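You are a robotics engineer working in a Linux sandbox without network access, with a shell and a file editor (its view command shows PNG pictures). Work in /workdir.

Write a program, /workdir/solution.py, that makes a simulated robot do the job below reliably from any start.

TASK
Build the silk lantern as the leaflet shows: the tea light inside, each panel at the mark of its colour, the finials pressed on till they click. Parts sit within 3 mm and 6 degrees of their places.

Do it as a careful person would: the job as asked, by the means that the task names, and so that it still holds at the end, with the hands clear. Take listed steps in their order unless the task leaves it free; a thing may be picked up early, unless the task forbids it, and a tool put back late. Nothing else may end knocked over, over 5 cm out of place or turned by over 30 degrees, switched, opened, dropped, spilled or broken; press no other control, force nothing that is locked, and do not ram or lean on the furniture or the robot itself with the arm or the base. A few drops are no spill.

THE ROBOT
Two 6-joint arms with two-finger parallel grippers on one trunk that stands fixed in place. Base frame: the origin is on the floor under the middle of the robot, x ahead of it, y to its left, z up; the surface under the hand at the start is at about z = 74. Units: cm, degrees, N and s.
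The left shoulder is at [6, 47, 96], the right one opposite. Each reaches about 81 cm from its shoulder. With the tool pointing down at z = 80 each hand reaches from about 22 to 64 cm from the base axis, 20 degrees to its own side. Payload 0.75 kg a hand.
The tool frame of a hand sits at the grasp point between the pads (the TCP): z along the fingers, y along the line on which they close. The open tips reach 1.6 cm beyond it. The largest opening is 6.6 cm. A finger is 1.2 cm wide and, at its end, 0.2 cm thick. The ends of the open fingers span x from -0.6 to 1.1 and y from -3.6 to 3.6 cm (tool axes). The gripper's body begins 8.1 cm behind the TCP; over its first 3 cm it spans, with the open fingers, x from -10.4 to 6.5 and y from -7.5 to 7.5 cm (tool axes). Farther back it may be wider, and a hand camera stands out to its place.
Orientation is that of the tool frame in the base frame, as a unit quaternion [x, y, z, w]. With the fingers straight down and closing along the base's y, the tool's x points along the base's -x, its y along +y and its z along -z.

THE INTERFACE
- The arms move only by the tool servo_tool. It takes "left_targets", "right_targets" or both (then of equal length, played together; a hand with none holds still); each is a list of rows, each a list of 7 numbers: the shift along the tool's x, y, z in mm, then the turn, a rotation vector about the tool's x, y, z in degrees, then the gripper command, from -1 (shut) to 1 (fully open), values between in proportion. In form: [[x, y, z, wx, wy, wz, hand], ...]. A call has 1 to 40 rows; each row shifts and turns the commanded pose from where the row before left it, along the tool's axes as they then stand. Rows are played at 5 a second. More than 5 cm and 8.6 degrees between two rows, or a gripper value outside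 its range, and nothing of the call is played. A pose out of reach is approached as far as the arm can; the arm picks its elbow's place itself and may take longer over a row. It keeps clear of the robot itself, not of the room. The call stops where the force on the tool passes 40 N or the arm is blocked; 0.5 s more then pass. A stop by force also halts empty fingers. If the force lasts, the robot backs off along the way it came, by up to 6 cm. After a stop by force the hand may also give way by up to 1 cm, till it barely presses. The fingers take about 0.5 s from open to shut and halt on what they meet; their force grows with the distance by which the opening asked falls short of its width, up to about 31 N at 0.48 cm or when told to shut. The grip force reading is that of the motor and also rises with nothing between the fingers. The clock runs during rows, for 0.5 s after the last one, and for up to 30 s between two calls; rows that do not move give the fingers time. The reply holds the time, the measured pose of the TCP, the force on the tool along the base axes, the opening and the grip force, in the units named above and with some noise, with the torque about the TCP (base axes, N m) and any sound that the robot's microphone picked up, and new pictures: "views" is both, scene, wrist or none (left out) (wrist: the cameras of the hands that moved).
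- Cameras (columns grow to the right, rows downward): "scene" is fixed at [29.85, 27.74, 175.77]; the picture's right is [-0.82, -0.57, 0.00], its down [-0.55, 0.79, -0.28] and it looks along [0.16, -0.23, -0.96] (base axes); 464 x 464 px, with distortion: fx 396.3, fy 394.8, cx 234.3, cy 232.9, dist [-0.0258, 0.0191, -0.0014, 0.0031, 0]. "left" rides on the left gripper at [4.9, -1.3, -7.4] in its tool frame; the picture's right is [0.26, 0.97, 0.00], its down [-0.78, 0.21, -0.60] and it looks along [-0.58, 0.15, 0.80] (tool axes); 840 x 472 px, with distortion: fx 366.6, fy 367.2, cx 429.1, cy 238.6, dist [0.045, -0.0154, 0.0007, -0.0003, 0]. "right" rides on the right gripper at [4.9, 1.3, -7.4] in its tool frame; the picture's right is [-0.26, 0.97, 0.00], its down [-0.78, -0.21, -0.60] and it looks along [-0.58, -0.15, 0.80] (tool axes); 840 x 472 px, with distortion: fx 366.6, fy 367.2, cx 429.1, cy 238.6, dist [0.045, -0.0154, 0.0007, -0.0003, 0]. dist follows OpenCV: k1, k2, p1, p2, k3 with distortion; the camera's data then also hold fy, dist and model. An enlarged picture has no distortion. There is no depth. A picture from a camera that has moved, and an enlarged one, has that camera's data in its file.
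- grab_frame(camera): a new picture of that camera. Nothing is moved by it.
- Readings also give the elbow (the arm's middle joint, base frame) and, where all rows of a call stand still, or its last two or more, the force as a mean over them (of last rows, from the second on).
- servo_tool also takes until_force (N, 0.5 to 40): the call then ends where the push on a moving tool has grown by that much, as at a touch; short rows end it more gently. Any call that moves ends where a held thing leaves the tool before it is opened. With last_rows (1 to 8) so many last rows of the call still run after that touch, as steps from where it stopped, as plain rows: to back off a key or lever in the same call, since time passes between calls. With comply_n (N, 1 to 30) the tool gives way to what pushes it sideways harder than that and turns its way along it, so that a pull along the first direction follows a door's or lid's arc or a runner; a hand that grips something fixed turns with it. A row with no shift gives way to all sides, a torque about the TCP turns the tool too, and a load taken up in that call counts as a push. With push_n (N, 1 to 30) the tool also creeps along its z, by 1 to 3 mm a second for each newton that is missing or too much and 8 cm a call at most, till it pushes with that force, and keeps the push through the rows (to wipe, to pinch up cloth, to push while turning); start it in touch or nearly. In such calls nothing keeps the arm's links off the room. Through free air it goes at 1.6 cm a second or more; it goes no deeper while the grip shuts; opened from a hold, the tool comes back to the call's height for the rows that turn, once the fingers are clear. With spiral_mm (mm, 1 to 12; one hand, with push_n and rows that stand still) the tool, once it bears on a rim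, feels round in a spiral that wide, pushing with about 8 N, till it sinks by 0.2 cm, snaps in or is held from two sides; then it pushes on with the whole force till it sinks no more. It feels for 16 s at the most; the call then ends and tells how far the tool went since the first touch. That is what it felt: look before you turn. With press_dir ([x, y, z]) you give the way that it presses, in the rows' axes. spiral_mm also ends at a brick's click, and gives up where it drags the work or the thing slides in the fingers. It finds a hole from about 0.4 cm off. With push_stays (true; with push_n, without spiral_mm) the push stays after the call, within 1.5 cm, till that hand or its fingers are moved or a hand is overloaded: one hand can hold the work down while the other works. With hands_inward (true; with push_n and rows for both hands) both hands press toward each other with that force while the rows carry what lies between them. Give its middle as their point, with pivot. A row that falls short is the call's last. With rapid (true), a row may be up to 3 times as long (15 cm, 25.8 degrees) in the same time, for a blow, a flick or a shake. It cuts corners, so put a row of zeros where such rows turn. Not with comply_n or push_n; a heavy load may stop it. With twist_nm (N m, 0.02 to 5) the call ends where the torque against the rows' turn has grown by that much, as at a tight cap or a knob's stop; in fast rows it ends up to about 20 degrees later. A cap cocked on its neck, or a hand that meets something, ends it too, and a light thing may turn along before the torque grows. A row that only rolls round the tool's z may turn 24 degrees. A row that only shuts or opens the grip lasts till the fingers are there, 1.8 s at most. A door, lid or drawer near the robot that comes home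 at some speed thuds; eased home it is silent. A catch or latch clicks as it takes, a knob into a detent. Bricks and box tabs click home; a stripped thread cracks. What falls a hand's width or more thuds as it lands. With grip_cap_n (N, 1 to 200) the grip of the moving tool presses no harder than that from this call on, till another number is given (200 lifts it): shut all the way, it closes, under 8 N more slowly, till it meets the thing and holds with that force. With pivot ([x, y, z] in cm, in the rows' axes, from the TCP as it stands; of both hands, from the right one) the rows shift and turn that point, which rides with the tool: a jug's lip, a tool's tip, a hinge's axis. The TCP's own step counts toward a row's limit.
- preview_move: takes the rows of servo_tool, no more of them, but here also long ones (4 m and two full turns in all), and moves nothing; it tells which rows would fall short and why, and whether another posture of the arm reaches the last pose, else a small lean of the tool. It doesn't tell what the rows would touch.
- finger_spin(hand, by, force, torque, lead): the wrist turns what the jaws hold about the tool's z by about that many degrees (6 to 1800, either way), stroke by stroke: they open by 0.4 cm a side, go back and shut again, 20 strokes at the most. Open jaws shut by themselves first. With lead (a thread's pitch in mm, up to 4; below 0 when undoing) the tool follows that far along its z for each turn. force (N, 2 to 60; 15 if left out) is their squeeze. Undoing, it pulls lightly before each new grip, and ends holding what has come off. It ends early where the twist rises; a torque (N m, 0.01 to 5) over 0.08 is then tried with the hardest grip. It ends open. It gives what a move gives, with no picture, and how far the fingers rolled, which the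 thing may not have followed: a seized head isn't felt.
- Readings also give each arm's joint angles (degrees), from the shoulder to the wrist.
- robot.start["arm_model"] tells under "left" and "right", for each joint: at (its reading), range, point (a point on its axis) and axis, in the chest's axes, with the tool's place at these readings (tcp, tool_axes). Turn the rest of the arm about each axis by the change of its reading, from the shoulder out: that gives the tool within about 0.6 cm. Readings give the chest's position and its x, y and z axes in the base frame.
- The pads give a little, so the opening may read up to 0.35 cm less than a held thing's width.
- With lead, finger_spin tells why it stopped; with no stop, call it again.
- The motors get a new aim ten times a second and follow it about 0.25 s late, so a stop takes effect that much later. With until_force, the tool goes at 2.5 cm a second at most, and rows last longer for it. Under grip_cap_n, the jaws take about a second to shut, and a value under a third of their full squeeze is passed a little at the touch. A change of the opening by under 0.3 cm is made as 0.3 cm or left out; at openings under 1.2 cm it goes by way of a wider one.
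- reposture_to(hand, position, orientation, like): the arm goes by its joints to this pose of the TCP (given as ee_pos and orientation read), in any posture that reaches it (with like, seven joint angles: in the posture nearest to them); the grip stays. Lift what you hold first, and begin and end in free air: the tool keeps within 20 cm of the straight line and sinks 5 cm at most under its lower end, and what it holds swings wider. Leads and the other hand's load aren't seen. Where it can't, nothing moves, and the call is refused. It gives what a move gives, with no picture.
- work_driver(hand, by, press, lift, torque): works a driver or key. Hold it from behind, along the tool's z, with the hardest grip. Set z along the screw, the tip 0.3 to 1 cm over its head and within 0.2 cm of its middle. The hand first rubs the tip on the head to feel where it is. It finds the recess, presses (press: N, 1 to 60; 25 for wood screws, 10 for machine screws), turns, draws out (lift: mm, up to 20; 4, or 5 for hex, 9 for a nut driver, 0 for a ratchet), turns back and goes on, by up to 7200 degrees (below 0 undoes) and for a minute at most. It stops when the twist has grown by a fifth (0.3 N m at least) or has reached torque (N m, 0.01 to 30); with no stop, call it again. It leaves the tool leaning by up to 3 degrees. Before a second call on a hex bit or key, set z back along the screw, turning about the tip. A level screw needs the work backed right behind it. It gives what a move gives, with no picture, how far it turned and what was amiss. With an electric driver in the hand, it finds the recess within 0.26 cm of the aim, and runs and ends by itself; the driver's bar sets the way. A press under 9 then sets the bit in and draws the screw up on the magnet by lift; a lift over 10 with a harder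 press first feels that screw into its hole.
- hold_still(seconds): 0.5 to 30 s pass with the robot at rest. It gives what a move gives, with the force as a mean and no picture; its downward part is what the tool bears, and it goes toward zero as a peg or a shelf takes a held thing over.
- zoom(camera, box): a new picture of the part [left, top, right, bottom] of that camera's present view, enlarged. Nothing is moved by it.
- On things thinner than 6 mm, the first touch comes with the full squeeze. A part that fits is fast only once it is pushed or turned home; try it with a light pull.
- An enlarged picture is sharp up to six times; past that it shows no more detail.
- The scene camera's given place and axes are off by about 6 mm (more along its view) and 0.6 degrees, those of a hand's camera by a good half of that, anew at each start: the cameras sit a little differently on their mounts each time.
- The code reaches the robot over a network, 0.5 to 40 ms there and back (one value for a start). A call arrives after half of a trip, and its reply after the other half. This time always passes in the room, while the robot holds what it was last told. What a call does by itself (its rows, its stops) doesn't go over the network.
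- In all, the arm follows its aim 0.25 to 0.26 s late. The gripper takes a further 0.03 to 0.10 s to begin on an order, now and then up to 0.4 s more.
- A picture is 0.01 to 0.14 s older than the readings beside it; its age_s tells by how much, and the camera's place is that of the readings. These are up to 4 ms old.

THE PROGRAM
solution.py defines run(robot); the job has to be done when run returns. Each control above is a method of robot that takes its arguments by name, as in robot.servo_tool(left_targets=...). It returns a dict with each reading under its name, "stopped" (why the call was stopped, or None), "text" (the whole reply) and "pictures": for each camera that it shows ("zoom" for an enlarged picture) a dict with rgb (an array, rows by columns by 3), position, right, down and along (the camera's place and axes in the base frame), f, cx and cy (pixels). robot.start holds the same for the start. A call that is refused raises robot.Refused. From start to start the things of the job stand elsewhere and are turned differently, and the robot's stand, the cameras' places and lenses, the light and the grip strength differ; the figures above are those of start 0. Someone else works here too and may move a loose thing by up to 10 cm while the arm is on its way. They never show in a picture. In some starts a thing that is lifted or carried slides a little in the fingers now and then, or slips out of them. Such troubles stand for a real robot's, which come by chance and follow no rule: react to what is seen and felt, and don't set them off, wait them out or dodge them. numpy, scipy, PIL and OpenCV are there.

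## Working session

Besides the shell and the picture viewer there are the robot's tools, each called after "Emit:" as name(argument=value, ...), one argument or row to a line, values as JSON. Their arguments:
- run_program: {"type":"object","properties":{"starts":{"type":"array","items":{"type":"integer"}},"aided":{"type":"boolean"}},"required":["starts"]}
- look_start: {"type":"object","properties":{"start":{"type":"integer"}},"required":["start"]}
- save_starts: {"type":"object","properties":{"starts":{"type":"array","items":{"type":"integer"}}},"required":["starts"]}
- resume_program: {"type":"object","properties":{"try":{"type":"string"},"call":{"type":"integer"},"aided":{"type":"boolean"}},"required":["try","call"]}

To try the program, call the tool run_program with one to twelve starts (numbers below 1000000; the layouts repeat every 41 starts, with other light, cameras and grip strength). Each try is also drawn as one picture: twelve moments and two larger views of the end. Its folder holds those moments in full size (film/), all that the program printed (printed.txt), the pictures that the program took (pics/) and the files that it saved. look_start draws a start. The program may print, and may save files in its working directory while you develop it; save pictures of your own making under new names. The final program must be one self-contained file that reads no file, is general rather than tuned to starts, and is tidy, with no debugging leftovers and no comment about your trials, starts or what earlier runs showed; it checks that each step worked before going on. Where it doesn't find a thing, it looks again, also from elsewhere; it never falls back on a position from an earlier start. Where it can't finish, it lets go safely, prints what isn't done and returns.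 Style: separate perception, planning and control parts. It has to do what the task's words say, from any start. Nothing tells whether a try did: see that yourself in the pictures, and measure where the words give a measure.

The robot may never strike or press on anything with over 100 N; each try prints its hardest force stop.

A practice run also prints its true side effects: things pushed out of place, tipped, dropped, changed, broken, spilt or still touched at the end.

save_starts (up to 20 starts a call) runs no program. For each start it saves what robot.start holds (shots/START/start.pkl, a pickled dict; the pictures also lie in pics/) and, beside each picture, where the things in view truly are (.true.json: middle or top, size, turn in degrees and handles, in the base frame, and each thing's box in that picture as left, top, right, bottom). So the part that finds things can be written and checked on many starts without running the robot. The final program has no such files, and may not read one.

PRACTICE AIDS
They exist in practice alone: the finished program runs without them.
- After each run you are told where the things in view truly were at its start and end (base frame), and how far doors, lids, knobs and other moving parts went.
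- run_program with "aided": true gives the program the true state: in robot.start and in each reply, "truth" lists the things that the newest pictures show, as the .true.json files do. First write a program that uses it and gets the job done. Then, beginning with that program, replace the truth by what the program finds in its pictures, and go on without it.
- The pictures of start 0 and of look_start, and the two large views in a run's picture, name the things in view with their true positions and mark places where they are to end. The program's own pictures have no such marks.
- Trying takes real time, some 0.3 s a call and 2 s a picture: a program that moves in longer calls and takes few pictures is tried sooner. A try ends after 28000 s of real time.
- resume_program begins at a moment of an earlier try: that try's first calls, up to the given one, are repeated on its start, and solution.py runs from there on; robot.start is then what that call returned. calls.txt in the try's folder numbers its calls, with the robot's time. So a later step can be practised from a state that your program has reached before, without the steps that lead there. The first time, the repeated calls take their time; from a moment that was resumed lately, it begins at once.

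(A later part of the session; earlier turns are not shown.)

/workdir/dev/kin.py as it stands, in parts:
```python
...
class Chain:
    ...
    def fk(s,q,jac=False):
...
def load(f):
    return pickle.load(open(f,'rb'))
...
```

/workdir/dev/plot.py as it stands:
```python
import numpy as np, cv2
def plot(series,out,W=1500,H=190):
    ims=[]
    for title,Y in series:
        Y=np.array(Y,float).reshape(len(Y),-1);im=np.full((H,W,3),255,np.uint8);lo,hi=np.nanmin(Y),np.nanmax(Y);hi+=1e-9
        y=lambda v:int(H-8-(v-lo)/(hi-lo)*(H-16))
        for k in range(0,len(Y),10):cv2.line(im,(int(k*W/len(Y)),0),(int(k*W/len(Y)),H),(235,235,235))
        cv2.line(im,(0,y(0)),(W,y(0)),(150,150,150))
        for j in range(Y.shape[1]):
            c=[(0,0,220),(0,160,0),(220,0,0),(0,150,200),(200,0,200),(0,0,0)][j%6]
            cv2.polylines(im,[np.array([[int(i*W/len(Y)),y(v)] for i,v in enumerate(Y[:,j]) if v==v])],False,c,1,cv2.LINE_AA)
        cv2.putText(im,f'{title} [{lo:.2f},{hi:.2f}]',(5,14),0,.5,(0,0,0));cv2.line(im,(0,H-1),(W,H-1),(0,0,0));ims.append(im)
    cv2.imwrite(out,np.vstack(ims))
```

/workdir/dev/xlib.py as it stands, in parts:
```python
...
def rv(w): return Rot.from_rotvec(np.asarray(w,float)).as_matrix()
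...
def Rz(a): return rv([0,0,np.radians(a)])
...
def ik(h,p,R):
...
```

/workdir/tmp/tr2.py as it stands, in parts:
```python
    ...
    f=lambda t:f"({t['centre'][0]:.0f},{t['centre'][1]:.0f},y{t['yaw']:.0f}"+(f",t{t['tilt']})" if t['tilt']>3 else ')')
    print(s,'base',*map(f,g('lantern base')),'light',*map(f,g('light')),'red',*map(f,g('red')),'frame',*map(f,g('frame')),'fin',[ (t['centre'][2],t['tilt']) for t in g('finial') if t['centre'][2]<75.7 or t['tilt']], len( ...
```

```bash
cd /workdir; cat > tmp/an7.py <<'E'
import sys;sys.path.insert(0,'dev')
from xlib import *
from kin import Chain,J as JJ
from plot import plot
np.set_printoptions(precision=3,suppress=True,linewidth=200)
for f,h in(('runs/007_start1/log.pkl','left'),('runs/005_start0/log.pkl','right')):
    L=pickle.load(open(f,'rb'));ch=Chain(L[0][2],h)
    if h=='left':print(L[0][2]['arm_model'][h])
    p=np.array(L[0][2][h+'_ee_pos']);R=Rot.from_quat(L[0][2][h+'_orientation']).as_matrix()
    E=[];TT=[];P=[];D=[]
    for n,kw,r in L[1:]:
        for row in kw.get(h+'_targets',[]):
            p=p+R@row[:3]/10;R=R@rv(np.radians(row[3:6]))
        if h+'_ee_pos' not in r: continue
        q=np.radians(r[h+'_joint angles'])[JJ];u=ch.ik(p,R,q);y=ch.ik(np.array(r[h+'_ee_pos']),Rot.from_quat(r[h+'_orientation']).as_matrix(),q)
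        Jm=ch.fk(q,True)[2].copy();Jm[:3]/=100
        w=np.r_[r.get(h+'_mean force',r[h+'_wrist_force']),r[h+'_torque']]
        E.append(np.degrees(u-q));TT.append(Jm.T@w);P.append(r[h+'_ee_pos']);D.append(np.degrees(y-q))
    E,TT,P,D=map(np.array,(E,TT,P,D));print('ik-q',D.mean(0),D.std(0))
    for j in range(6):
        c=np.polyfit(E[:,j],TT[:,j],1);print(h,j,'Nm/deg',c,'res',np.std(TT[:,j]-np.polyval(c,E[:,j])),'range',E[:,j].min(),E[:,j].max(),TT[:,j].min(),TT[:,j].max())
    if h=='left':plot([('xy',(P[:190,:2]-P[0,:2])*10),('z',P[:190,2]*10-P[0,2]*10),('e',E[:190]),('tau',TT[:190])],'tmp/a.png',H=260)
E
python3 tmp/an7.py
```

```text
{'at': [52.32, 19.15, 0.0, 73.77, 0.13, 87.92, 52.24], 'range': [[-175.0, 175.0], [-104.0, 70.0], [0.0, 0.0], [2.0, 178.0], [-175.0, 175.0], [-105.0, 126.0], [-175.0, 175.0]], 'point': [[6.0, 47.0, -4.8], [6.0, 47.0, 0.0], [6.0, 47.0, 0.0], [15.45, 34.76, 26.39], [27.66, 18.95, 25.37], [33.77, 11.05, 24.85], [33.66, 11.15, 14.38]], 'axis': [[0.0, 0.0, -1.0], [0.7914, 0.6113, 0.0], [0.0, 0.0, 0.0], [0.7914, 0.6113, 0.0], [-0.6105, 0.7904, 0.051], [0.7914, 0.6114, -0.0023], [0.0109, -0.0103, 0.9999]], 'slides': [False, False, False, False, False, False, False], 'tcp': [33.56, 11.25, 4.88], 'tool_axes': [[-0.9999, 0.0004, 0.0101], [0.0005, 0.9999, 0.0102], [-0.0101, 0.0103, -0.9999]]}
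ik-q [ 0.013 -0.008 -0.    -0.009 -0.007 -0.026] [0.036 0.049 0.078 0.043 0.078 0.056]
left 0 Nm/deg [-0.643 -0.026] res 0.23763855179267016 range -0.39497304988992216 0.2088736633901175 -0.7434296121443746 0.6737264352800746
left 1 Nm/deg [-0.022  0.131] res 0.9332523292465669 range -1.8206287664074259 0.7949082266861028 -1.8365575590262477 2.2508173981364274
left 2 Nm/deg [-3.441  0.13 ] res 0.8907917565325966 range -0.8124418516939921 0.9533710022719344 -3.4551534355230777 3.502015293750409
left 3 Nm/deg [-0.092  0.009] res 0.10496736723688548 range 0.03449911829816361 0.293679473533863 -0.3221370892925095 0.23484528053614
left 4 Nm/deg [2.955 0.313] res 0.7945957809934959 range -0.678053288922574 0.42343053263648744 -2.3521020112209934 2.1470562148422614
left 5 Nm/deg [-0.068 -0.012] res 0.020635505445327367 range -0.5338990103875368 0.09571505794635758 -0.07026185737109875 0.0598778602643635
ik-q [-0.005  0.005 -0.012  0.026  0.01  -0.037] [0.041 0.062 0.096 0.061 0.098 0.051]
right 0 Nm/deg [-0.551 -0.066] res 0.26399580196066436 range -0.4838339876223466 0.21616601237765443 -0.6402482540001027 0.6405515228531815
right 1 Nm/deg [0.331 0.312] res 0.8741856518578026 range -2.424391730274716 1.3756082697252572 -1.6203652948068323 1.8873664236557244
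right 2 Nm/deg [-2.872  0.18 ] res 1.0775018624656294 range -1.2977498905639244 1.502250109436054 -3.0368855316085037 3.012866452349883
right 3 Nm/deg [-0.235  0.035] res 0.11595813029904409 range 0.01222563208253887 0.13230966244065887 -0.22870921704168587 0.29679966382969636
right 4 Nm/deg [2.815 0.12 ] res 0.8129882987139468 range -1.1471769282031636 0.6865533298717162 -2.265976596234746 2.197498972006365
right 5 Nm/deg [-0.047  0.004] res 0.02004455164074731 range -0.3311022569682513 0.3688977430317624 -0.058512068196183965 0.0512842718404782
```

View /workdir/tmp/a.png

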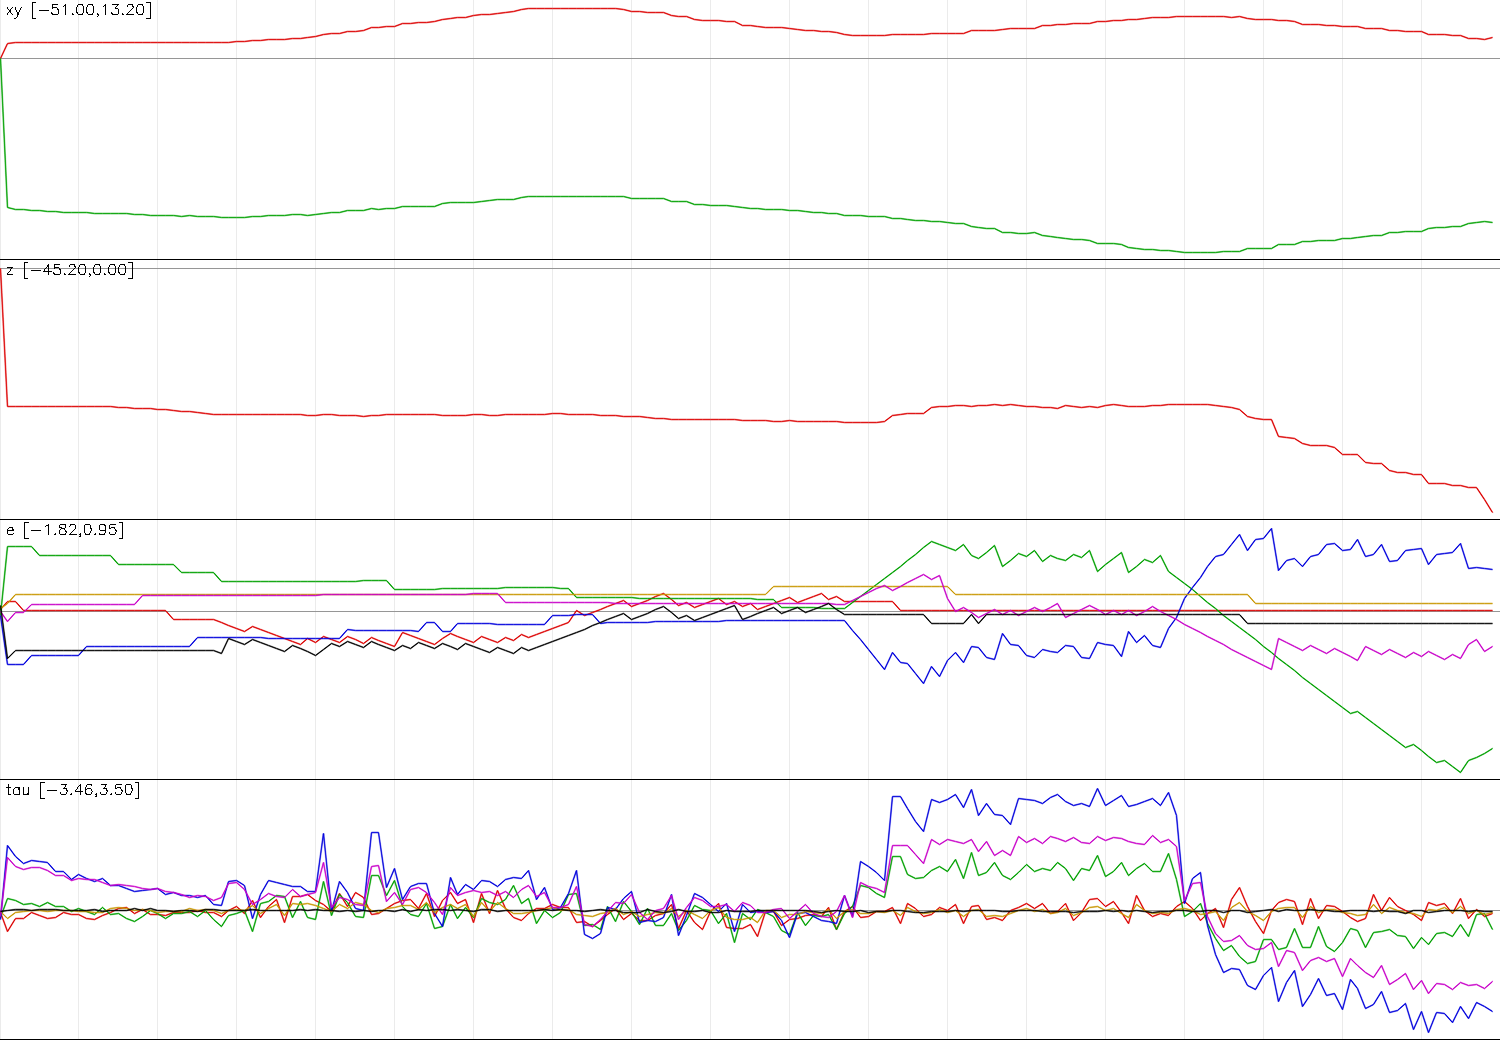

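```bash
cd /workdir; cat > tmp/an8.py <<'E'
import sys;sys.path.insert(0,'dev')
from xlib import *
np.set_printoptions(precision=2,suppress=True,linewidth=220)
L=pickle.load(open('runs/007_start1/log.pkl','rb'));h='left'
P=np.array([r[h+'_ee_pos'] for n,k,r in L[2:]]);X=(P-P[0])@Rz(-55)*10
print('tan',np.diff(X[26:108,1]))
print('rad',np.diff(X[106:188,0]))
print('z  ',np.diff(X[106:188,2]))
print('hold',X[:27].T)
E
python3 tmp/an8.py
```

```text
tan [ 0.11  0.    0.08  0.    0.3   0.06  0.28  0.08  0.14  0.22  0.08  0.11  0.14  0.72  0.22  0.22  0.61  0.08  0.14  0.88  0.11  0.14  0.08  0.86  0.08  0.14  0.08  0.22  0.97  0.22  0.08  0.28  0.25  0.36  0.2   0.36
  0.22  0.22  0.7   0.36  0.14  0.08  0.    0.    0.    0.    0.   -0.08  0.   -0.08  0.   -0.08 -0.84 -0.08 -0.14  0.   -0.08 -1.08 -0.14 -0.08 -1.11 -0.14 -0.14 -0.08 -0.14 -0.14 -1.19 -0.06 -0.14 -0.22  0.   -0.28
 -0.36 -0.22 -0.28 -0.11 -0.22 -0.14 -0.22 -0.86 -0.08]
rad [-0.06  0.08  0.08  0.    0.08  0.39  0.16  0.14  0.16  0.    0.44  0.08  0.16  0.08  0.14  1.14  0.22  0.08  0.14  0.93  0.14  0.22  0.14 -0.16  0.97  0.14  0.3   0.39  0.22  0.14  0.16  0.92  0.    0.14  0.16  1.02
  0.16  0.28  0.14  0.28  0.08  0.22  0.08  0.    0.06  0.   -0.06 -0.08 -0.14  0.06 -0.78 -0.14 -0.14  0.08 -1.05 -0.08 -0.06 -1.03 -0.08 -0.14 -0.06  0.   -0.66 -0.14 -0.08 -0.7  -0.08 -0.14 -0.8  -0.14 -0.14 -0.2
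 -0.08 -1.06 -0.14 -0.08 -0.14 -0.14 -1.08 -0.14 -0.36]
z   [ 0.   0.   0.1  0.   0.1  1.1  0.2  0.2  0.1 -0.1  1.2  0.1  0.1  0.1  0.1 -0.2  0.1  0.   0.2 -0.1  0.1 -0.1 -0.2 -0.1 -0.2  0.1 -0.2  0.6 -0.2 -0.3  0.2 -0.1  0.4  0.1 -0.1 -0.3  0.1  0.   0.1  0.1  0.1  0.1  0.
  0.   0.  -0.1 -0.1 -0.2 -0.2 -0.4 -1.4 -0.3 -0.1  0.  -3.2 -0.2 -0.1 -1.1 -0.2 -0.1  0.  -0.4 -1.2 -0.1  0.  -1.5 -0.1 -0.1 -1.3 -0.2 -0.1 -0.4  0.  -1.6  0.   0.  -0.4  0.1 -0.5  0.  -2.2]
hold [[ 0.    0.58  0.61  0.69  0.91  0.99  1.07  1.16  1.16  1.24  1.32  1.4   1.48  1.48  1.56  1.56  1.67  1.67  1.75  1.75  1.83  1.92  2.    1.92  2.    2.    2.08]
 [ 0.   -0.04 -0.18 -0.24 -0.27 -0.33 -0.39 -0.44 -0.44 -0.5  -0.56 -0.61 -0.67 -0.67 -0.73 -0.73 -0.93 -0.93 -0.98 -0.98 -1.04 -1.1  -1.16 -1.1  -1.16 -1.16 -1.21]
 [ 0.    0.   -0.1   0.    0.    0.    0.    0.    0.    0.    0.   -0.1  -0.1  -0.1  -0.2  -0.2  -0.4  -0.5  -0.5  -0.6  -0.6  -0.8  -0.9  -1.   -1.2  -1.3  -1.5 ]]
```

```bash
mkdir -p /workdir/src; cd /workdir; cat > src/a_geometry.py <<'E'
"""Builds the silk lantern: tea light, four posts, four panels, top frame, four finials.

The parts of the program:
  geometry    poses and the kinematics of the arms
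  shapes      models of the parts and of the hand
  perception  fits the models to the hand cameras' pictures; a Kalman filter holds
              the poses of all things together with the errors of the arms' readings
  planning    grasps, resting places and paths that are in reach and clear
  control     moves the arms and makes up for the friction of their joints
  task        the steps of the leaflet, each one checked before the next

Lengths are in cm and angles in radians. A pose is a 4 x 4 matrix.
"""
import itertools
from collections import namedtuple

import cv2
import numpy as np
from scipy.ndimage import gaussian_filter1d
from scipy.spatial.transform import Rotation

# =============================================================================
# Geometry
# =============================================================================

DEG = np.pi / 180
EX, EY, EZ = np.eye(3)
norm = np.linalg.norm


def turn(rotvec):
    return cv2.Rodrigues(np.asarray(rotvec, float))[0]


def rotvec(rotation):
    return Rotation.from_matrix(rotation).as_rotvec()


def pose_of(position=(0, 0, 0), rotation=None):
    pose = np.eye(4)
    pose[:3, 3] = position
    if rotation is not None:
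        pose[:3, :3] = rotation
    return pose


def spin(axis, angle):
    return pose_of(rotation=turn(axis * angle))


def flat_pose(x, y, z, yaw):
    return pose_of((x, y, z), turn(EZ * yaw))


def inverse(pose):
    rotation = pose[:3, :3].T
    return pose_of(-rotation @ pose[:3, 3], rotation)


def carry(pose, points):
    return np.asarray(points) @ pose[:3, :3].T + pose[:3, 3]


def shifted(pose, shift):
    return pose_of(pose[:3, 3] + shift, pose[:3, :3])


def nudged(pose, step):
    """The pose shifted by step[:3] and turned by step[3:] about its own origin."""
    return pose_of(pose[:3, 3] + step[:3], turn(step[3:]) @ pose[:3, :3])


def step_between(start, end):
    return np.r_[end[:3, 3] - start[:3, 3], rotvec(end[:3, :3] @ start[:3, :3].T)]


def lever(offset):
    """Maps a step at one point of a body to the step at the point `offset` further on."""
    x, y, z = offset
    matrix = np.eye(6)
    matrix[:3, 3:] = [[0, z, -y], [-z, 0, x], [y, -x, 0]]
    return matrix


def both_axes(rotation):
    return np.kron(np.eye(2), rotation)


def yaw_of(pose):
    return np.arctan2(pose[1, 0], pose[0, 0])


def tilt_of(pose):
    return np.arccos(np.clip(pose[2, 2], -1, 1))


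def wrapped(angle, period=2 * np.pi):
    return (angle + period / 2) % period - period / 2


class Kinematics:
    """One arm: waist, shoulder, elbow, forearm roll, wrist pitch and wrist roll."""

    AXES = np.array([EZ, EY, EY, EZ, EY, EZ])
    LINKS = np.array([[0, 0, 0], [6, 0, 30], [0, 0, 30], [0, 0, 0], [0, 0, 20], [0, 0, 0.]])
    LOW = np.array([-170, -95, 24, -170, 12, -168]) * DEG
    HIGH = np.array([170, 66, 160, 170, 122, 168]) * DEG

    def __init__(self, name):
        self.side = 1 if name == "left" else -1
        self.shoulder = np.array([6, 47 * self.side, 96.])

    def from_readings(self, degrees):
        signs = np.array([-self.side, 1, 1, -self.side, 1, -self.side])
        return np.delete(degrees, 2) * signs * DEG

    def chain(self, joints):
        """The tool's pose and its Jacobian."""
        rotation, point, axes, points = np.eye(3), self.shoulder, [], []
        for angle, axis, link in zip(joints, self.AXES, self.LINKS):
            axes.append(rotation @ axis)
            points.append(point)
            rotation = rotation @ turn(axis * angle)
            point = point + rotation @ link
        jacobian = np.c_[np.cross(axes, point - np.array(points)), axes].T
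        return pose_of(point, rotation), jacobian

    def tool(self, joints):
        return self.chain(joints)[0]

    def solve(self, pose):
        """The joint angles for a tool pose, or None if it is too far away."""
        upper, fore = norm(self.LINKS[1]), norm(self.LINKS[2])
        kink = np.arctan2(self.LINKS[1, 0], self.LINKS[1, 2])
        wrist = pose[:3, 3] - self.LINKS[4, 2] * pose[:3, 2] - self.shoulder
        cosine = (wrist @ wrist - upper ** 2 - fore ** 2) / (2 * upper * fore)
        if abs(cosine) > 1:
            return None
        waist, bend = np.arctan2(wrist[1], wrist[0]), np.arccos(cosine)
        lean = (np.arctan2(norm(wrist[:2]), wrist[2])
                - np.arctan2(fore * np.sin(bend), upper + fore * cosine))
        m = (turn(EZ * waist) @ turn(EY * (lean + bend))).T @ pose[:3, :3]
        return np.array([waist, lean - kink, bend + kink, np.arctan2(m[1, 2], m[0, 2]),
                         np.arccos(np.clip(m[2, 2], -1, 1)), np.arctan2(m[2, 1], -m[2, 0])])

    def margin(self, joints):
        """How far the joints are inside their working range."""
        return min(np.min(joints - self.LOW), np.min(self.HIGH - joints))
E
cat > dev/rec.py <<'E'

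import pickle, time, os
class Recorder:
    """Development wrapper: logs every call with its pictures."""
    def __init__(s,robot):
        s.r=robot; s.Refused=robot.Refused; s.start=robot.start; s.log=[]; s.keep('start',{},robot.start); s.t0=time.time(); s.inside=0
    def keep(s,name,kw,rep):
        d={k:v for k,v in rep.items() if k!='pictures'}
        d['pictures']={c:{**{k:v for k,v in p.items() if k!='rgb'},'png':cv2.imencode('.png',p['rgb'][:,:,::-1],[cv2.IMWRITE_PNG_COMPRESSION,1])[1]} for c,p in rep.get('pictures',{}).items()}
        s.log.append((name,kw,d))
    def __getattr__(s,name):
        def call(**kw):
            t=time.time(); rep=getattr(s.r,name)(**kw); rep['real']=time.time()-t; s.inside+=rep['real']; s.keep(name,kw,rep); return rep
        return call
    def save(s):
        pickle.dump(s.log,open('log.pkl','wb')); print('calls',len(s.log),'pictures',sum(len(r['pictures']) for n,k,r in s.log),'real %.0f s, in calls %.0f s'%(time.time()-s.t0,s.inside))
E
cat > tmp/exp4.py <<'E'

DOWN=np.diag([-1.,1,-1])
def toolP(p,heading,tilt=0,az=None):
    az=heading if az is None else az
    return pose_of(p,turn(EZ*az)@turn(-EY*tilt)@turn(EZ*(heading-az))@DOWN)
class A:
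    def __init__(s,r,h):
        s.r=r;s.h=h;s.k=Kinematics(h);s.read(r.start);s.cmd=s.pose.copy();s.u=s.k.solve(s.cmd);s.g=1.
    def read(s,rep):
        s.pose=pose_of(rep[s.h+'_ee_pos'],Rotation.from_quat(rep[s.h+'_orientation']).as_matrix());s.q=s.k.from_readings(rep[s.h+'_joint angles'])
    def play(s,us,g=None,**kw):
        if g is not None:s.g=g
        rows=[]
        for u in us:
            P=s.k.tool(u);D=inverse(s.cmd)@P;rows.append([*map(float,D[:3,3]*10),*map(float,rotvec(D[:3,:3])/DEG),s.g]);s.cmd=P;s.u=u
        while rows:
            rep=s.r.servo_tool(**{s.h+'_targets':rows[:40]},**(kw if len(rows)<=40 else {}));rows=rows[40:]
        rep2=s.r.log[-1][2];rep2['u']=s.u.copy();s.read(rep)
        if rep['stopped']:print('STOP',rep['stopped'])
        return rep
    def line(s,u,u0=None):
        u0=s.u if u0 is None else u0
        for n in range(1,80):
            P=[s.k.tool(u0+(u-u0)*i/n) for i in range(n+1)];d=np.array([step_between(a,b) for a,b in zip(P,P[1:])])
            if norm(d[:,:3],axis=1).max()<4.5 and norm(d[:,3:],axis=1).max()<8.2*DEG:break
        return [u0+(u-u0)*i/n for i in range(1,n+1)]
    def go(s,P,**kw): return s.play(s.line(s.k.solve(P)),**kw)
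def run(robot):
    r=Recorder(robot);rng=np.random.default_rng(1)
    try:
        arms={h:A(r,h) for h in('left','right')}
        T={t['name']:np.array(t['centre']) for t in robot.start['truth']};B=T['lantern base'].copy();B[2]=78
        park=lambda a:a.go(toolP([32,42*a.k.side,103],-20*DEG*a.k.side))
        for a in arms.values():park(a)
        for h,a in arms.items():
            sd=a.k.side
            a.go(toolP([40,52*sd,90],0));
            for g in(1,.4,-.2,-.6,-1):a.play([a.u]*3,g=g,views='wrist')
            a.g=1.;park(a)
            n=0
            while n<26:
                tgt=B if n%3 else np.r_[T['red silk panel' if h=='left' else 'lantern top frame'][:2],77]
                p=np.r_[tgt[:2]+rng.uniform(-14,14,2),rng.uniform(92,101)]
                az=np.arctan2(*(p-a.k.shoulder)[1::-1]);P=toolP(p,az+rng.uniform(-165,165)*DEG,rng.uniform(0,25)*DEG,az+rng.uniform(-1,1))
                u=a.k.solve(P)
                if u is None or a.k.margin(u)<0 or p[0]>58 or p[0]<26:continue
                v=carry(inverse(P),tgt)-[4.9,-1.3*sd,-7.4];ang=np.arctan2(-v[0],v[2])/DEG
                if not(17<ang<36 and abs(v[1])<.2*v[2]):continue
                n+=1;a.play(a.line(u)+[u],views='wrist')
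                if n%6==0:
                    d=np.array([1,0,0,1,0,1])*2*DEG if n%12 else np.array([0,-1,-1,0,1,0])*1.5*DEG
                    for sg in(1,-1):a.play([u+sg*d]*3+[u]*2,views='wrist')
            a.go(toolP([33,6*sd,97],-55*DEG*sd));u0=a.u.copy();r.log[-1][2]['mark']='steps'
            for i in range(90):
                off=rng.choice([-1,1],6)*rng.uniform(.0,1,6)**2*DEG*1.2
                sg=np.where(np.abs(a.q-u0)>1.5*DEG,np.sign(u0-a.q),np.sign(off));off=np.abs(off)*sg
                lead=np.where(sg>0,[.2,.6,.6,.15,.3,.2],[-.2,-1.6,-.6,-.15,-.3,-.2])*DEG
                u=a.q+off+lead;a.play([u]*(1 if i%2 else 3))
            park(a)
        L,R=arms['left'],arms['right']
        for hd in(0,90,180-20,-90):
            R.go(toolP([34,-8,96],(hd-55)*DEG+(0 if hd else 0)));R.g=[1,-1,1,0][[0,90,160,-90].index(hd)]
            R.play([R.u]*3)
            L.go(toolP([30,17,100],-80*DEG,35*DEG),views='wrist')
        park(L)
    finally: r.save()
E
cat src/a_geometry.py dev/rec.py tmp/exp4.py > solution.py; python3 - <<'E'
import sys;sys.path.insert(0,'/workdir')
from solution import *
for s in (2,3):
  d=pickle.load(open(f'/workdir/shots/{s}/start.pkl','rb'))
  for h in('left','right'):
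    k=Kinematics(h);q=k.from_readings(d[h+'_joint angles']);P=pose_of(d[h+'_ee_pos'],Rotation.from_quat(d[h+'_orientation']).as_matrix())
    print(np.round(step_between(k.tool(q),P),3),np.round((k.solve(P)-q)/DEG,2))
k=Kinematics('left');print(k.solve(toolP([30,17,100],-80*DEG,35*DEG))/DEG)
E
```

```text
[-0.027 -0.008  0.03  -0.002 -0.001  0.002] [-0.01 -0.12  0.11 -0.04 -0.11 -0.11]
[-0.051 -0.03   0.036 -0.    -0.002  0.   ] [ 0.07 -0.14  0.14 -0.09 -0.03  0.05]
[-0.037  0.012  0.016 -0.001 -0.     0.   ] [-0.01 -0.09  0.08 -0.02 -0.02 -0.01]
[-0.023  0.007  0.071  0.002  0.001 -0.002] [-0.02 -0.05 -0.05  0.11  0.04  0.1 ]
[-40.35842707 -10.05480007 119.93926099 -30.54611582  46.05531391
  56.43379472]
```

Emit:
run_program(
  starts=[2,20],
  aided=true,
)

```text
start 2: the program ran to its end; ended at 437 s after 281 calls; force stops 0; side effects: none; picture: runs/009_start2/film.png
truly, at the start (base frame, cm): lantern base middle [46.8, 5.8, 80.3], turned 14.0 degrees; grooved post middle [47.3, -11.4, 79.5], turned -89.0 degrees; grooved post middle [53.8, -11.3, 79.5], turned -89.0 degrees; grooved post middle [47.4, -17.4, 79.5], turned -89.0 degrees; grooved post middle [53.9, -17.3, 79.5], turned -89.0 degrees; battery tea light middle [32.4, 24.2, 76.7], turned -149.0 degrees; red silk panel middle [46.0, 25.7, 79.3], turned -83.0 degrees; blue silk panel middle [56.9, 27.1, 79.3], turned -83.0 degrees; black silk panel middle [51.5, 26.4, 79.3], turned -83.0 degrees; yellow silk panel middle [40.6, 25.0, 79.3], turned -83.0 degrees; lantern top frame middle [36.1, -19.0, 76.4], turned -89.0 degrees; gold finial middle [48.0, -23.1, 75.8], turned 91.0 degrees; gold finial middle [55.9, -21.0, 75.8], turned 38.0 degrees; gold finial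 middle [53.9, -28.0, 75.8], turned 91.0 degrees; panel board middle [46.1, 25.7, 75.3], turned -83.0 degrees; post board middle [42.9, -18.9, 75.2], turned -89.0 degrees
truly, at the end (base frame, cm): lantern base middle [37.3, 7.1, 80.3], turned 6.0 degrees; grooved post middle [47.3, -11.4, 79.5], turned -89.0 degrees; grooved post middle [53.8, -11.3, 79.5], turned -89.0 degrees; grooved post middle [47.4, -17.4, 79.5], turned -89.0 degrees; grooved post middle [53.9, -17.3, 79.5], turned -89.0 degrees; battery tea light middle [32.4, 24.2, 76.7], turned -149.0 degrees; red silk panel middle [46.0, 25.7, 79.3], turned -83.0 degrees; blue silk panel middle [56.9, 27.1, 79.3], turned -83.0 degrees; black silk panel middle [51.5, 26.4, 79.3], turned -83.0 degrees; yellow silk panel middle [40.6, 25.0, 79.3], turned -83.0 degrees; lantern top frame middle [36.1, -19.0, 76.4], turned -89.0 degrees; gold finial middle [48.0, -23.1, 75.8], turned 91.0 degrees; gold finial middle [55.9, -21.0, 75.8], turned 38.0 degrees; gold finial middle [51.5, -33.2, 75.0], turned 66.0 degrees; gold finial middle [53.9, -28.0, 75.8], turned 91.0 degrees; post board middle [42.9, -18.9, 75.2], turned -89.0 degrees
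calls 282 pictures 85 real 342 s, in calls 336 s

start 20: the program ran to its end; ended at 452 s after 281 calls; force stops 0; side effects: none; picture: runs/009_start20/film.png
truly, at the start (base frame, cm): lantern base middle [46.8, 2.7, 80.3], turned 31.0 degrees; grooved post middle [50.3, -15.6, 79.5], turned -97.0 degrees; grooved post middle [56.7, -16.4, 79.5], turned -97.0 degrees; grooved post middle [49.5, -21.6, 79.5], turned -97.0 degrees; grooved post middle [56.0, -22.4, 79.5], turned -97.0 degrees; battery tea light middle [34.8, 20.2, 76.7], turned 138.0 degrees; red silk panel middle [46.2, 25.2, 79.3], turned -81.0 degrees; blue silk panel middle [57.0, 26.9, 79.3], turned -81.0 degrees; black silk panel middle [51.6, 26.1, 79.3], turned -81.0 degrees; yellow silk panel middle [40.7, 24.4, 79.3], turned -81.0 degrees; lantern top frame middle [38.1, -21.7, 76.4], turned -97.0 degrees; gold finial middle [49.3, -27.3, 75.8], turned 83.0 degrees; gold finial middle [53.9, -32.0, 75.8], turned -106.0 degrees; gold finial middle [48.8, -37.7, 75.0], turned -139.0 degrees; gold finial middle [54.1, -38.4, 75.0], turned 107.0 degrees; panel board middle [46.3, 25.3, 75.3], turned -81.0 degrees
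truly, at the end (base frame, cm): lantern base middle [46.8, 2.7, 80.3], turned 31.0 degrees; grooved post middle [50.3, -15.6, 79.5], turned -97.0 degrees; grooved post middle [56.7, -16.4, 79.5], turned -97.0 degrees; grooved post middle [49.5, -21.6, 79.5], turned -97.0 degrees; grooved post middle [56.0, -22.4, 79.5], turned -97.0 degrees; battery tea light middle [34.8, 20.2, 76.7], turned 138.0 degrees; red silk panel middle [46.2, 25.2, 79.3], turned -81.0 degrees; blue silk panel middle [57.0, 26.9, 79.3], turned -81.0 degrees; black silk panel middle [51.6, 26.1, 79.3], turned -81.0 degrees; yellow silk panel middle [40.7, 24.4, 79.3], turned -81.0 degrees; lantern top frame middle [38.1, -21.7, 76.4], turned -97.0 degrees; gold finial middle [49.3, -27.3, 75.8], turned 83.0 degrees; gold finial middle [53.9, -32.0, 75.8], turned -106.0 degrees; gold finial middle [48.8, -37.7, 75.0], turned -139.0 degrees; gold finial middle [54.1, -38.4, 75.0], turned 107.0 degrees; post board middle [44.9, -22.5, 75.2], turned -97.0 degrees
calls 282 pictures 85 real 346 s, in calls 340 s
```

```bash
cd /workdir; ls runs; tail -3 runs/*start2/printed.txt runs/*start20/printed.txt
```

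```text
004_start0
005_start0
006_start0
007_start1
009_start2
009_start20tail: option used in invalid context -- 3
```

View /workdir/runs/009_start2/film.png

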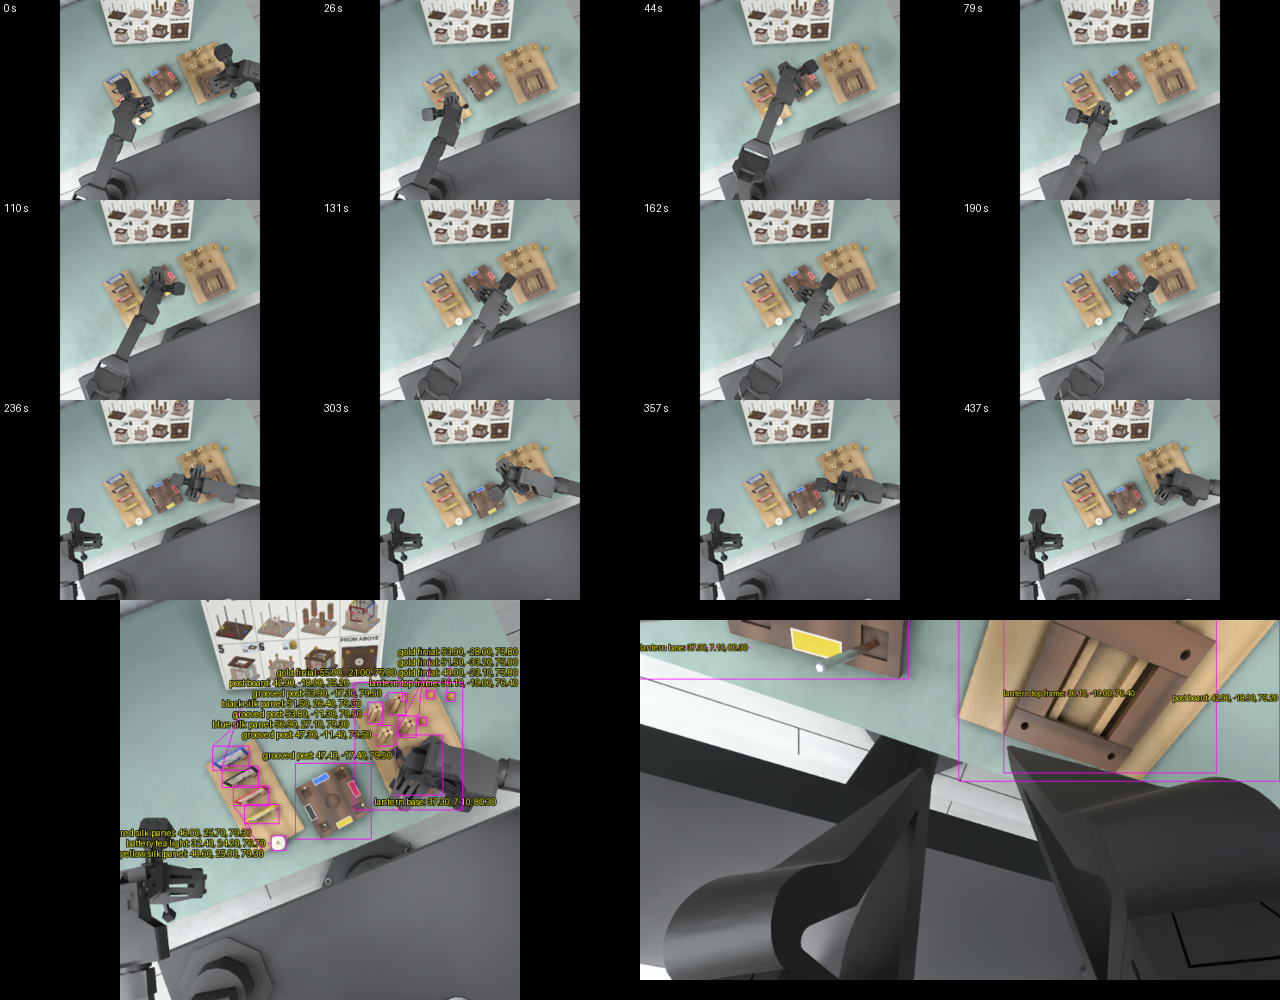

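```bash
cd /workdir; python3 - <<'E'
import pickle,numpy as np
L=pickle.load(open('runs/009_start2/log.pkl','rb'));last=None
for i,(n,kw,r) in enumerate(L):
    b=[(t['centre'],t['yaw']) for t in r.get('truth',[]) if t['name']=='lantern base']
    if b and b!=last: print(i,r['t'],b,r['left_ee_pos'],r['right_ee_pos']);last=b
print([round(r['real'],2) for n,k,r in L[1:60]])
print([round(r['t'],1) for n,k,r in L[1:60]])
E
```

```text
0 0.0 [([46.8, 5.8, 80.3], 14.0)] [36.11, 21.07, 98.64] [32.78, -13.42, 105.62]
148 236.2 [([40.1, 6.8, 80.3], 7.0)] [32.23, 41.62, 103.12] [40.06, -5.33, 90.92]
149 237.8 [([37.3, 7.1, 80.3], 6.0)] [32.23, 41.62, 103.12] [39.74, -5.2, 90.94]
[1.09, 1.17, 0.83, 1.97, 1.53, 1.48, 1.49, 1.82, 0.96, 1.89, 2.25, 3.05, 3.6, 3.79, 1.83, 1.67, 1.69, 1.91, 2.17, 2.68, 2.55, 1.56, 3.61, 1.6, 1.63, 3.05, 3.04, 5.26, 4.85, 2.08, 2.4, 1.72, 1.69, 1.77, 4.17, 3.21, 3.64, 4.91, 3.79, 1.61, 1.83, 2.31, 2.43, 1.14, 0.61, 0.43, 0.64, 0.47, 0.66, 0.71, 0.63, 0.45, 0.64, 0.45, 0.65, 0.44, 0.68, 0.71, 0.67]
[1.9, 4.0, 5.5, 6.6, 8.0, 9.3, 10.7, 12.1, 13.7, 15.2, 17.6, 21.0, 25.8, 31.0, 32.8, 34.4, 36.0, 37.9, 40.3, 43.7, 46.7, 48.1, 52.7, 54.3, 55.8, 60.0, 64.0, 71.9, 78.7, 80.9, 83.7, 85.2, 86.8, 88.6, 94.5, 98.3, 103.3, 110.1, 115.1, 116.7, 118.2, 120.4, 123.8, 125.8, 126.9, 127.6, 128.7, 129.6, 130.7, 131.4, 132.5, 133.2, 134.3, 135.0, 136.1, 136.8, 138.0, 138.7, 139.8]
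```

```bash
cd /workdir; cat > tmp/an9.py <<'E'
import sys;sys.path.insert(0,'.')
exec(open('src/a_geometry.py').read());import pickle
np.set_printoptions(precision=3,suppress=True,linewidth=220)
def fuse(k,r,h):
    q0=k.from_readings(r[h+'_joint angles']);P=pose_of(r[h+'_ee_pos'],Rotation.from_quat(r[h+'_orientation']).as_matrix())
    T,J=k.chain(q0);w=np.r_[[1/.005]*3,[1/(.04*DEG)]*3];A=np.vstack([J*w[:,None],np.eye(6)/(.03*DEG)]);b=np.r_[step_between(T,P)*w,np.zeros(6)]
    x=np.linalg.lstsq(A,b,rcond=None)[0];return q0+x,np.sum((A@x-b)**2)
ims=[]
for run in('009_start2','009_start20'):
  L=pickle.load(open(f'runs/{run}/log.pkl','rb'));marks=[i for i,l in enumerate(L) if 'mark' in l[2]]
  for h,m in zip(('left','right'),marks):
    k=Kinematics(h);F=[fuse(k,l[2],h) for l in L[m:m+91]];Y=np.array([f[0] for f in F])/DEG;U=np.array([l[2]['u'] for l in L[m:m+91]])/DEG
    print('chi2',np.mean([f[1] for f in F]));row=[]
    for j in range(6):
        im=np.full((280,280,3),255,np.uint8);a=U[1:,j]-Y[:-1,j];d=np.diff(Y[:,j]);e=U[1:,j]-Y[1:,j]
        X=lambda v:int(140+v*100);c=[0,-.5,0,0,0,0][j];sc=[250,80,120,250,200,250][j];Yp=lambda v:int(140-(v-c)*sc)
        for v in np.arange(-2,2,.1):cv2.line(im,(0,Yp(v)),(280,Yp(v)),(235,235,235) if abs(v*2-round(v*2))>.01 else (180,180,180))
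        cv2.line(im,(140,0),(140,280),(150,150,150));cv2.line(im,(0,Yp(0)),(280,Yp(0)),(0,0,0))
        for i in range(90):cv2.circle(im,(X(d[i]),Yp(e[i])),2,(0,0,255) if i%2 else (255,0,0),-1)
        cv2.rectangle(im,(0,0),(279,279),(0,0,0));row.append(im)
        s=[(d>.25)&(np.arange(90)%2==p) for p in(0,1)]+[(d<-.25)&(np.arange(90)%2==p) for p in(0,1)]
        print(run,h,j,' '.join('%.2f+-%.3f'%(e[x].mean(),e[x].std()) for x in s))
    ims.append(np.hstack(row))
cv2.imwrite('tmp/a.png',np.vstack(ims))
E
python3 tmp/an9.py
```

```text
chi2 17.687986711130293
009_start2 left 0 0.32+-0.105 0.26+-0.143 0.06+-0.142 0.03+-0.134
009_start2 left 1 0.26+-0.115 0.47+-0.377 -1.85+-0.200 -1.95+-0.075
009_start2 left 2 0.61+-0.326 0.45+-0.536 0.06+-0.507 -0.39+-0.335
009_start2 left 3 -0.23+-0.122 -0.22+-0.108 -0.53+-0.080 -0.57+-0.164
009_start2 left 4 -0.25+-0.317 -0.35+-0.323 -0.63+-0.261 -0.37+-0.320
009_start2 left 5 0.11+-0.248 0.29+-0.232 -0.10+-0.155 -0.12+-0.146
chi2 20.613897779031348
009_start2 right 0 0.13+-0.104 0.17+-0.066 -0.04+-0.111 -0.18+-0.114
009_start2 right 1 0.33+-0.169 0.51+-0.287 -1.64+-0.227 -1.72+-0.257
009_start2 right 2 0.33+-0.339 0.49+-0.377 0.05+-0.547 0.31+-0.531
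009_start2 right 3 0.01+-0.116 0.05+-0.136 -0.10+-0.126 -0.13+-0.096
009_start2 right 4 -0.23+-0.424 -0.08+-0.282 -0.34+-0.160 -0.34+-0.183
009_start2 right 5 0.18+-0.151 0.17+-0.137 -0.11+-0.162 -0.13+-0.157
chi2 18.363969945128456
009_start20 left 0 0.07+-0.140 0.12+-0.123 -0.16+-0.087 -0.20+-0.126
009_start20 left 1 0.67+-0.213 0.91+-0.202 -1.33+-0.227 -1.65+-0.284
009_start20 left 2 0.13+-0.412 0.27+-0.450 -0.28+-0.457 -0.27+-0.363
009_start20 left 3 -0.17+-0.129 -0.09+-0.112 -0.25+-0.075 -0.34+-0.138
009_start20 left 4 -0.04+-0.265 0.02+-0.389 -0.21+-0.302 -0.36+-0.201
009_start20 left 5 -0.07+-0.166 -0.00+-0.095 -0.27+-0.200 -0.40+-0.193
chi2 17.732701323816716
009_start20 right 0 -0.04+-0.106 -0.02+-0.081 -0.35+-0.123 -0.38+-0.094
009_start20 right 1 nan+-nan nan+-nan nan+-nan nan+-nan
009_start20 right 2 0.35+-0.234 0.44+-0.216 -0.41+-0.278 -0.29+-0.284
009_start20 right 3 0.79+-0.080 0.83+-0.031 0.66+-0.092 0.67+-0.101
009_start20 right 4 -0.11+-0.214 -0.15+-0.324 -0.51+-0.227 -0.42+-0.283
009_start20 right 5 -0.11+-0.176 -0.07+-0.164 -0.28+-0.113 -0.43+-0.206/workdir/tmp/an9.py:22: RuntimeWarning: Mean of empty slice.
  print(run,h,j,' '.join('%.2f+-%.3f'%(e[x].mean(),e[x].std()) for x in s))
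numpy/_core/_methods.py:144: RuntimeWarning: invalid value encountered in scalar divide
  ret = ret.dtype.type(ret / rcount)
numpy/_core/_methods.py:222: RuntimeWarning: Degrees of freedom <= 0 for slice
  ret = _var(a, axis=axis, dtype=dtype, out=out, ddof=ddof,
numpy/_core/_methods.py:180: RuntimeWarning: invalid value encountered in divide
  arrmean = um.true_divide(arrmean, div, out=arrmean,
numpy/_core/_methods.py:214: RuntimeWarning: invalid value encountered in scalar divide
  ret = ret.dtype.type(ret / rcount)
```

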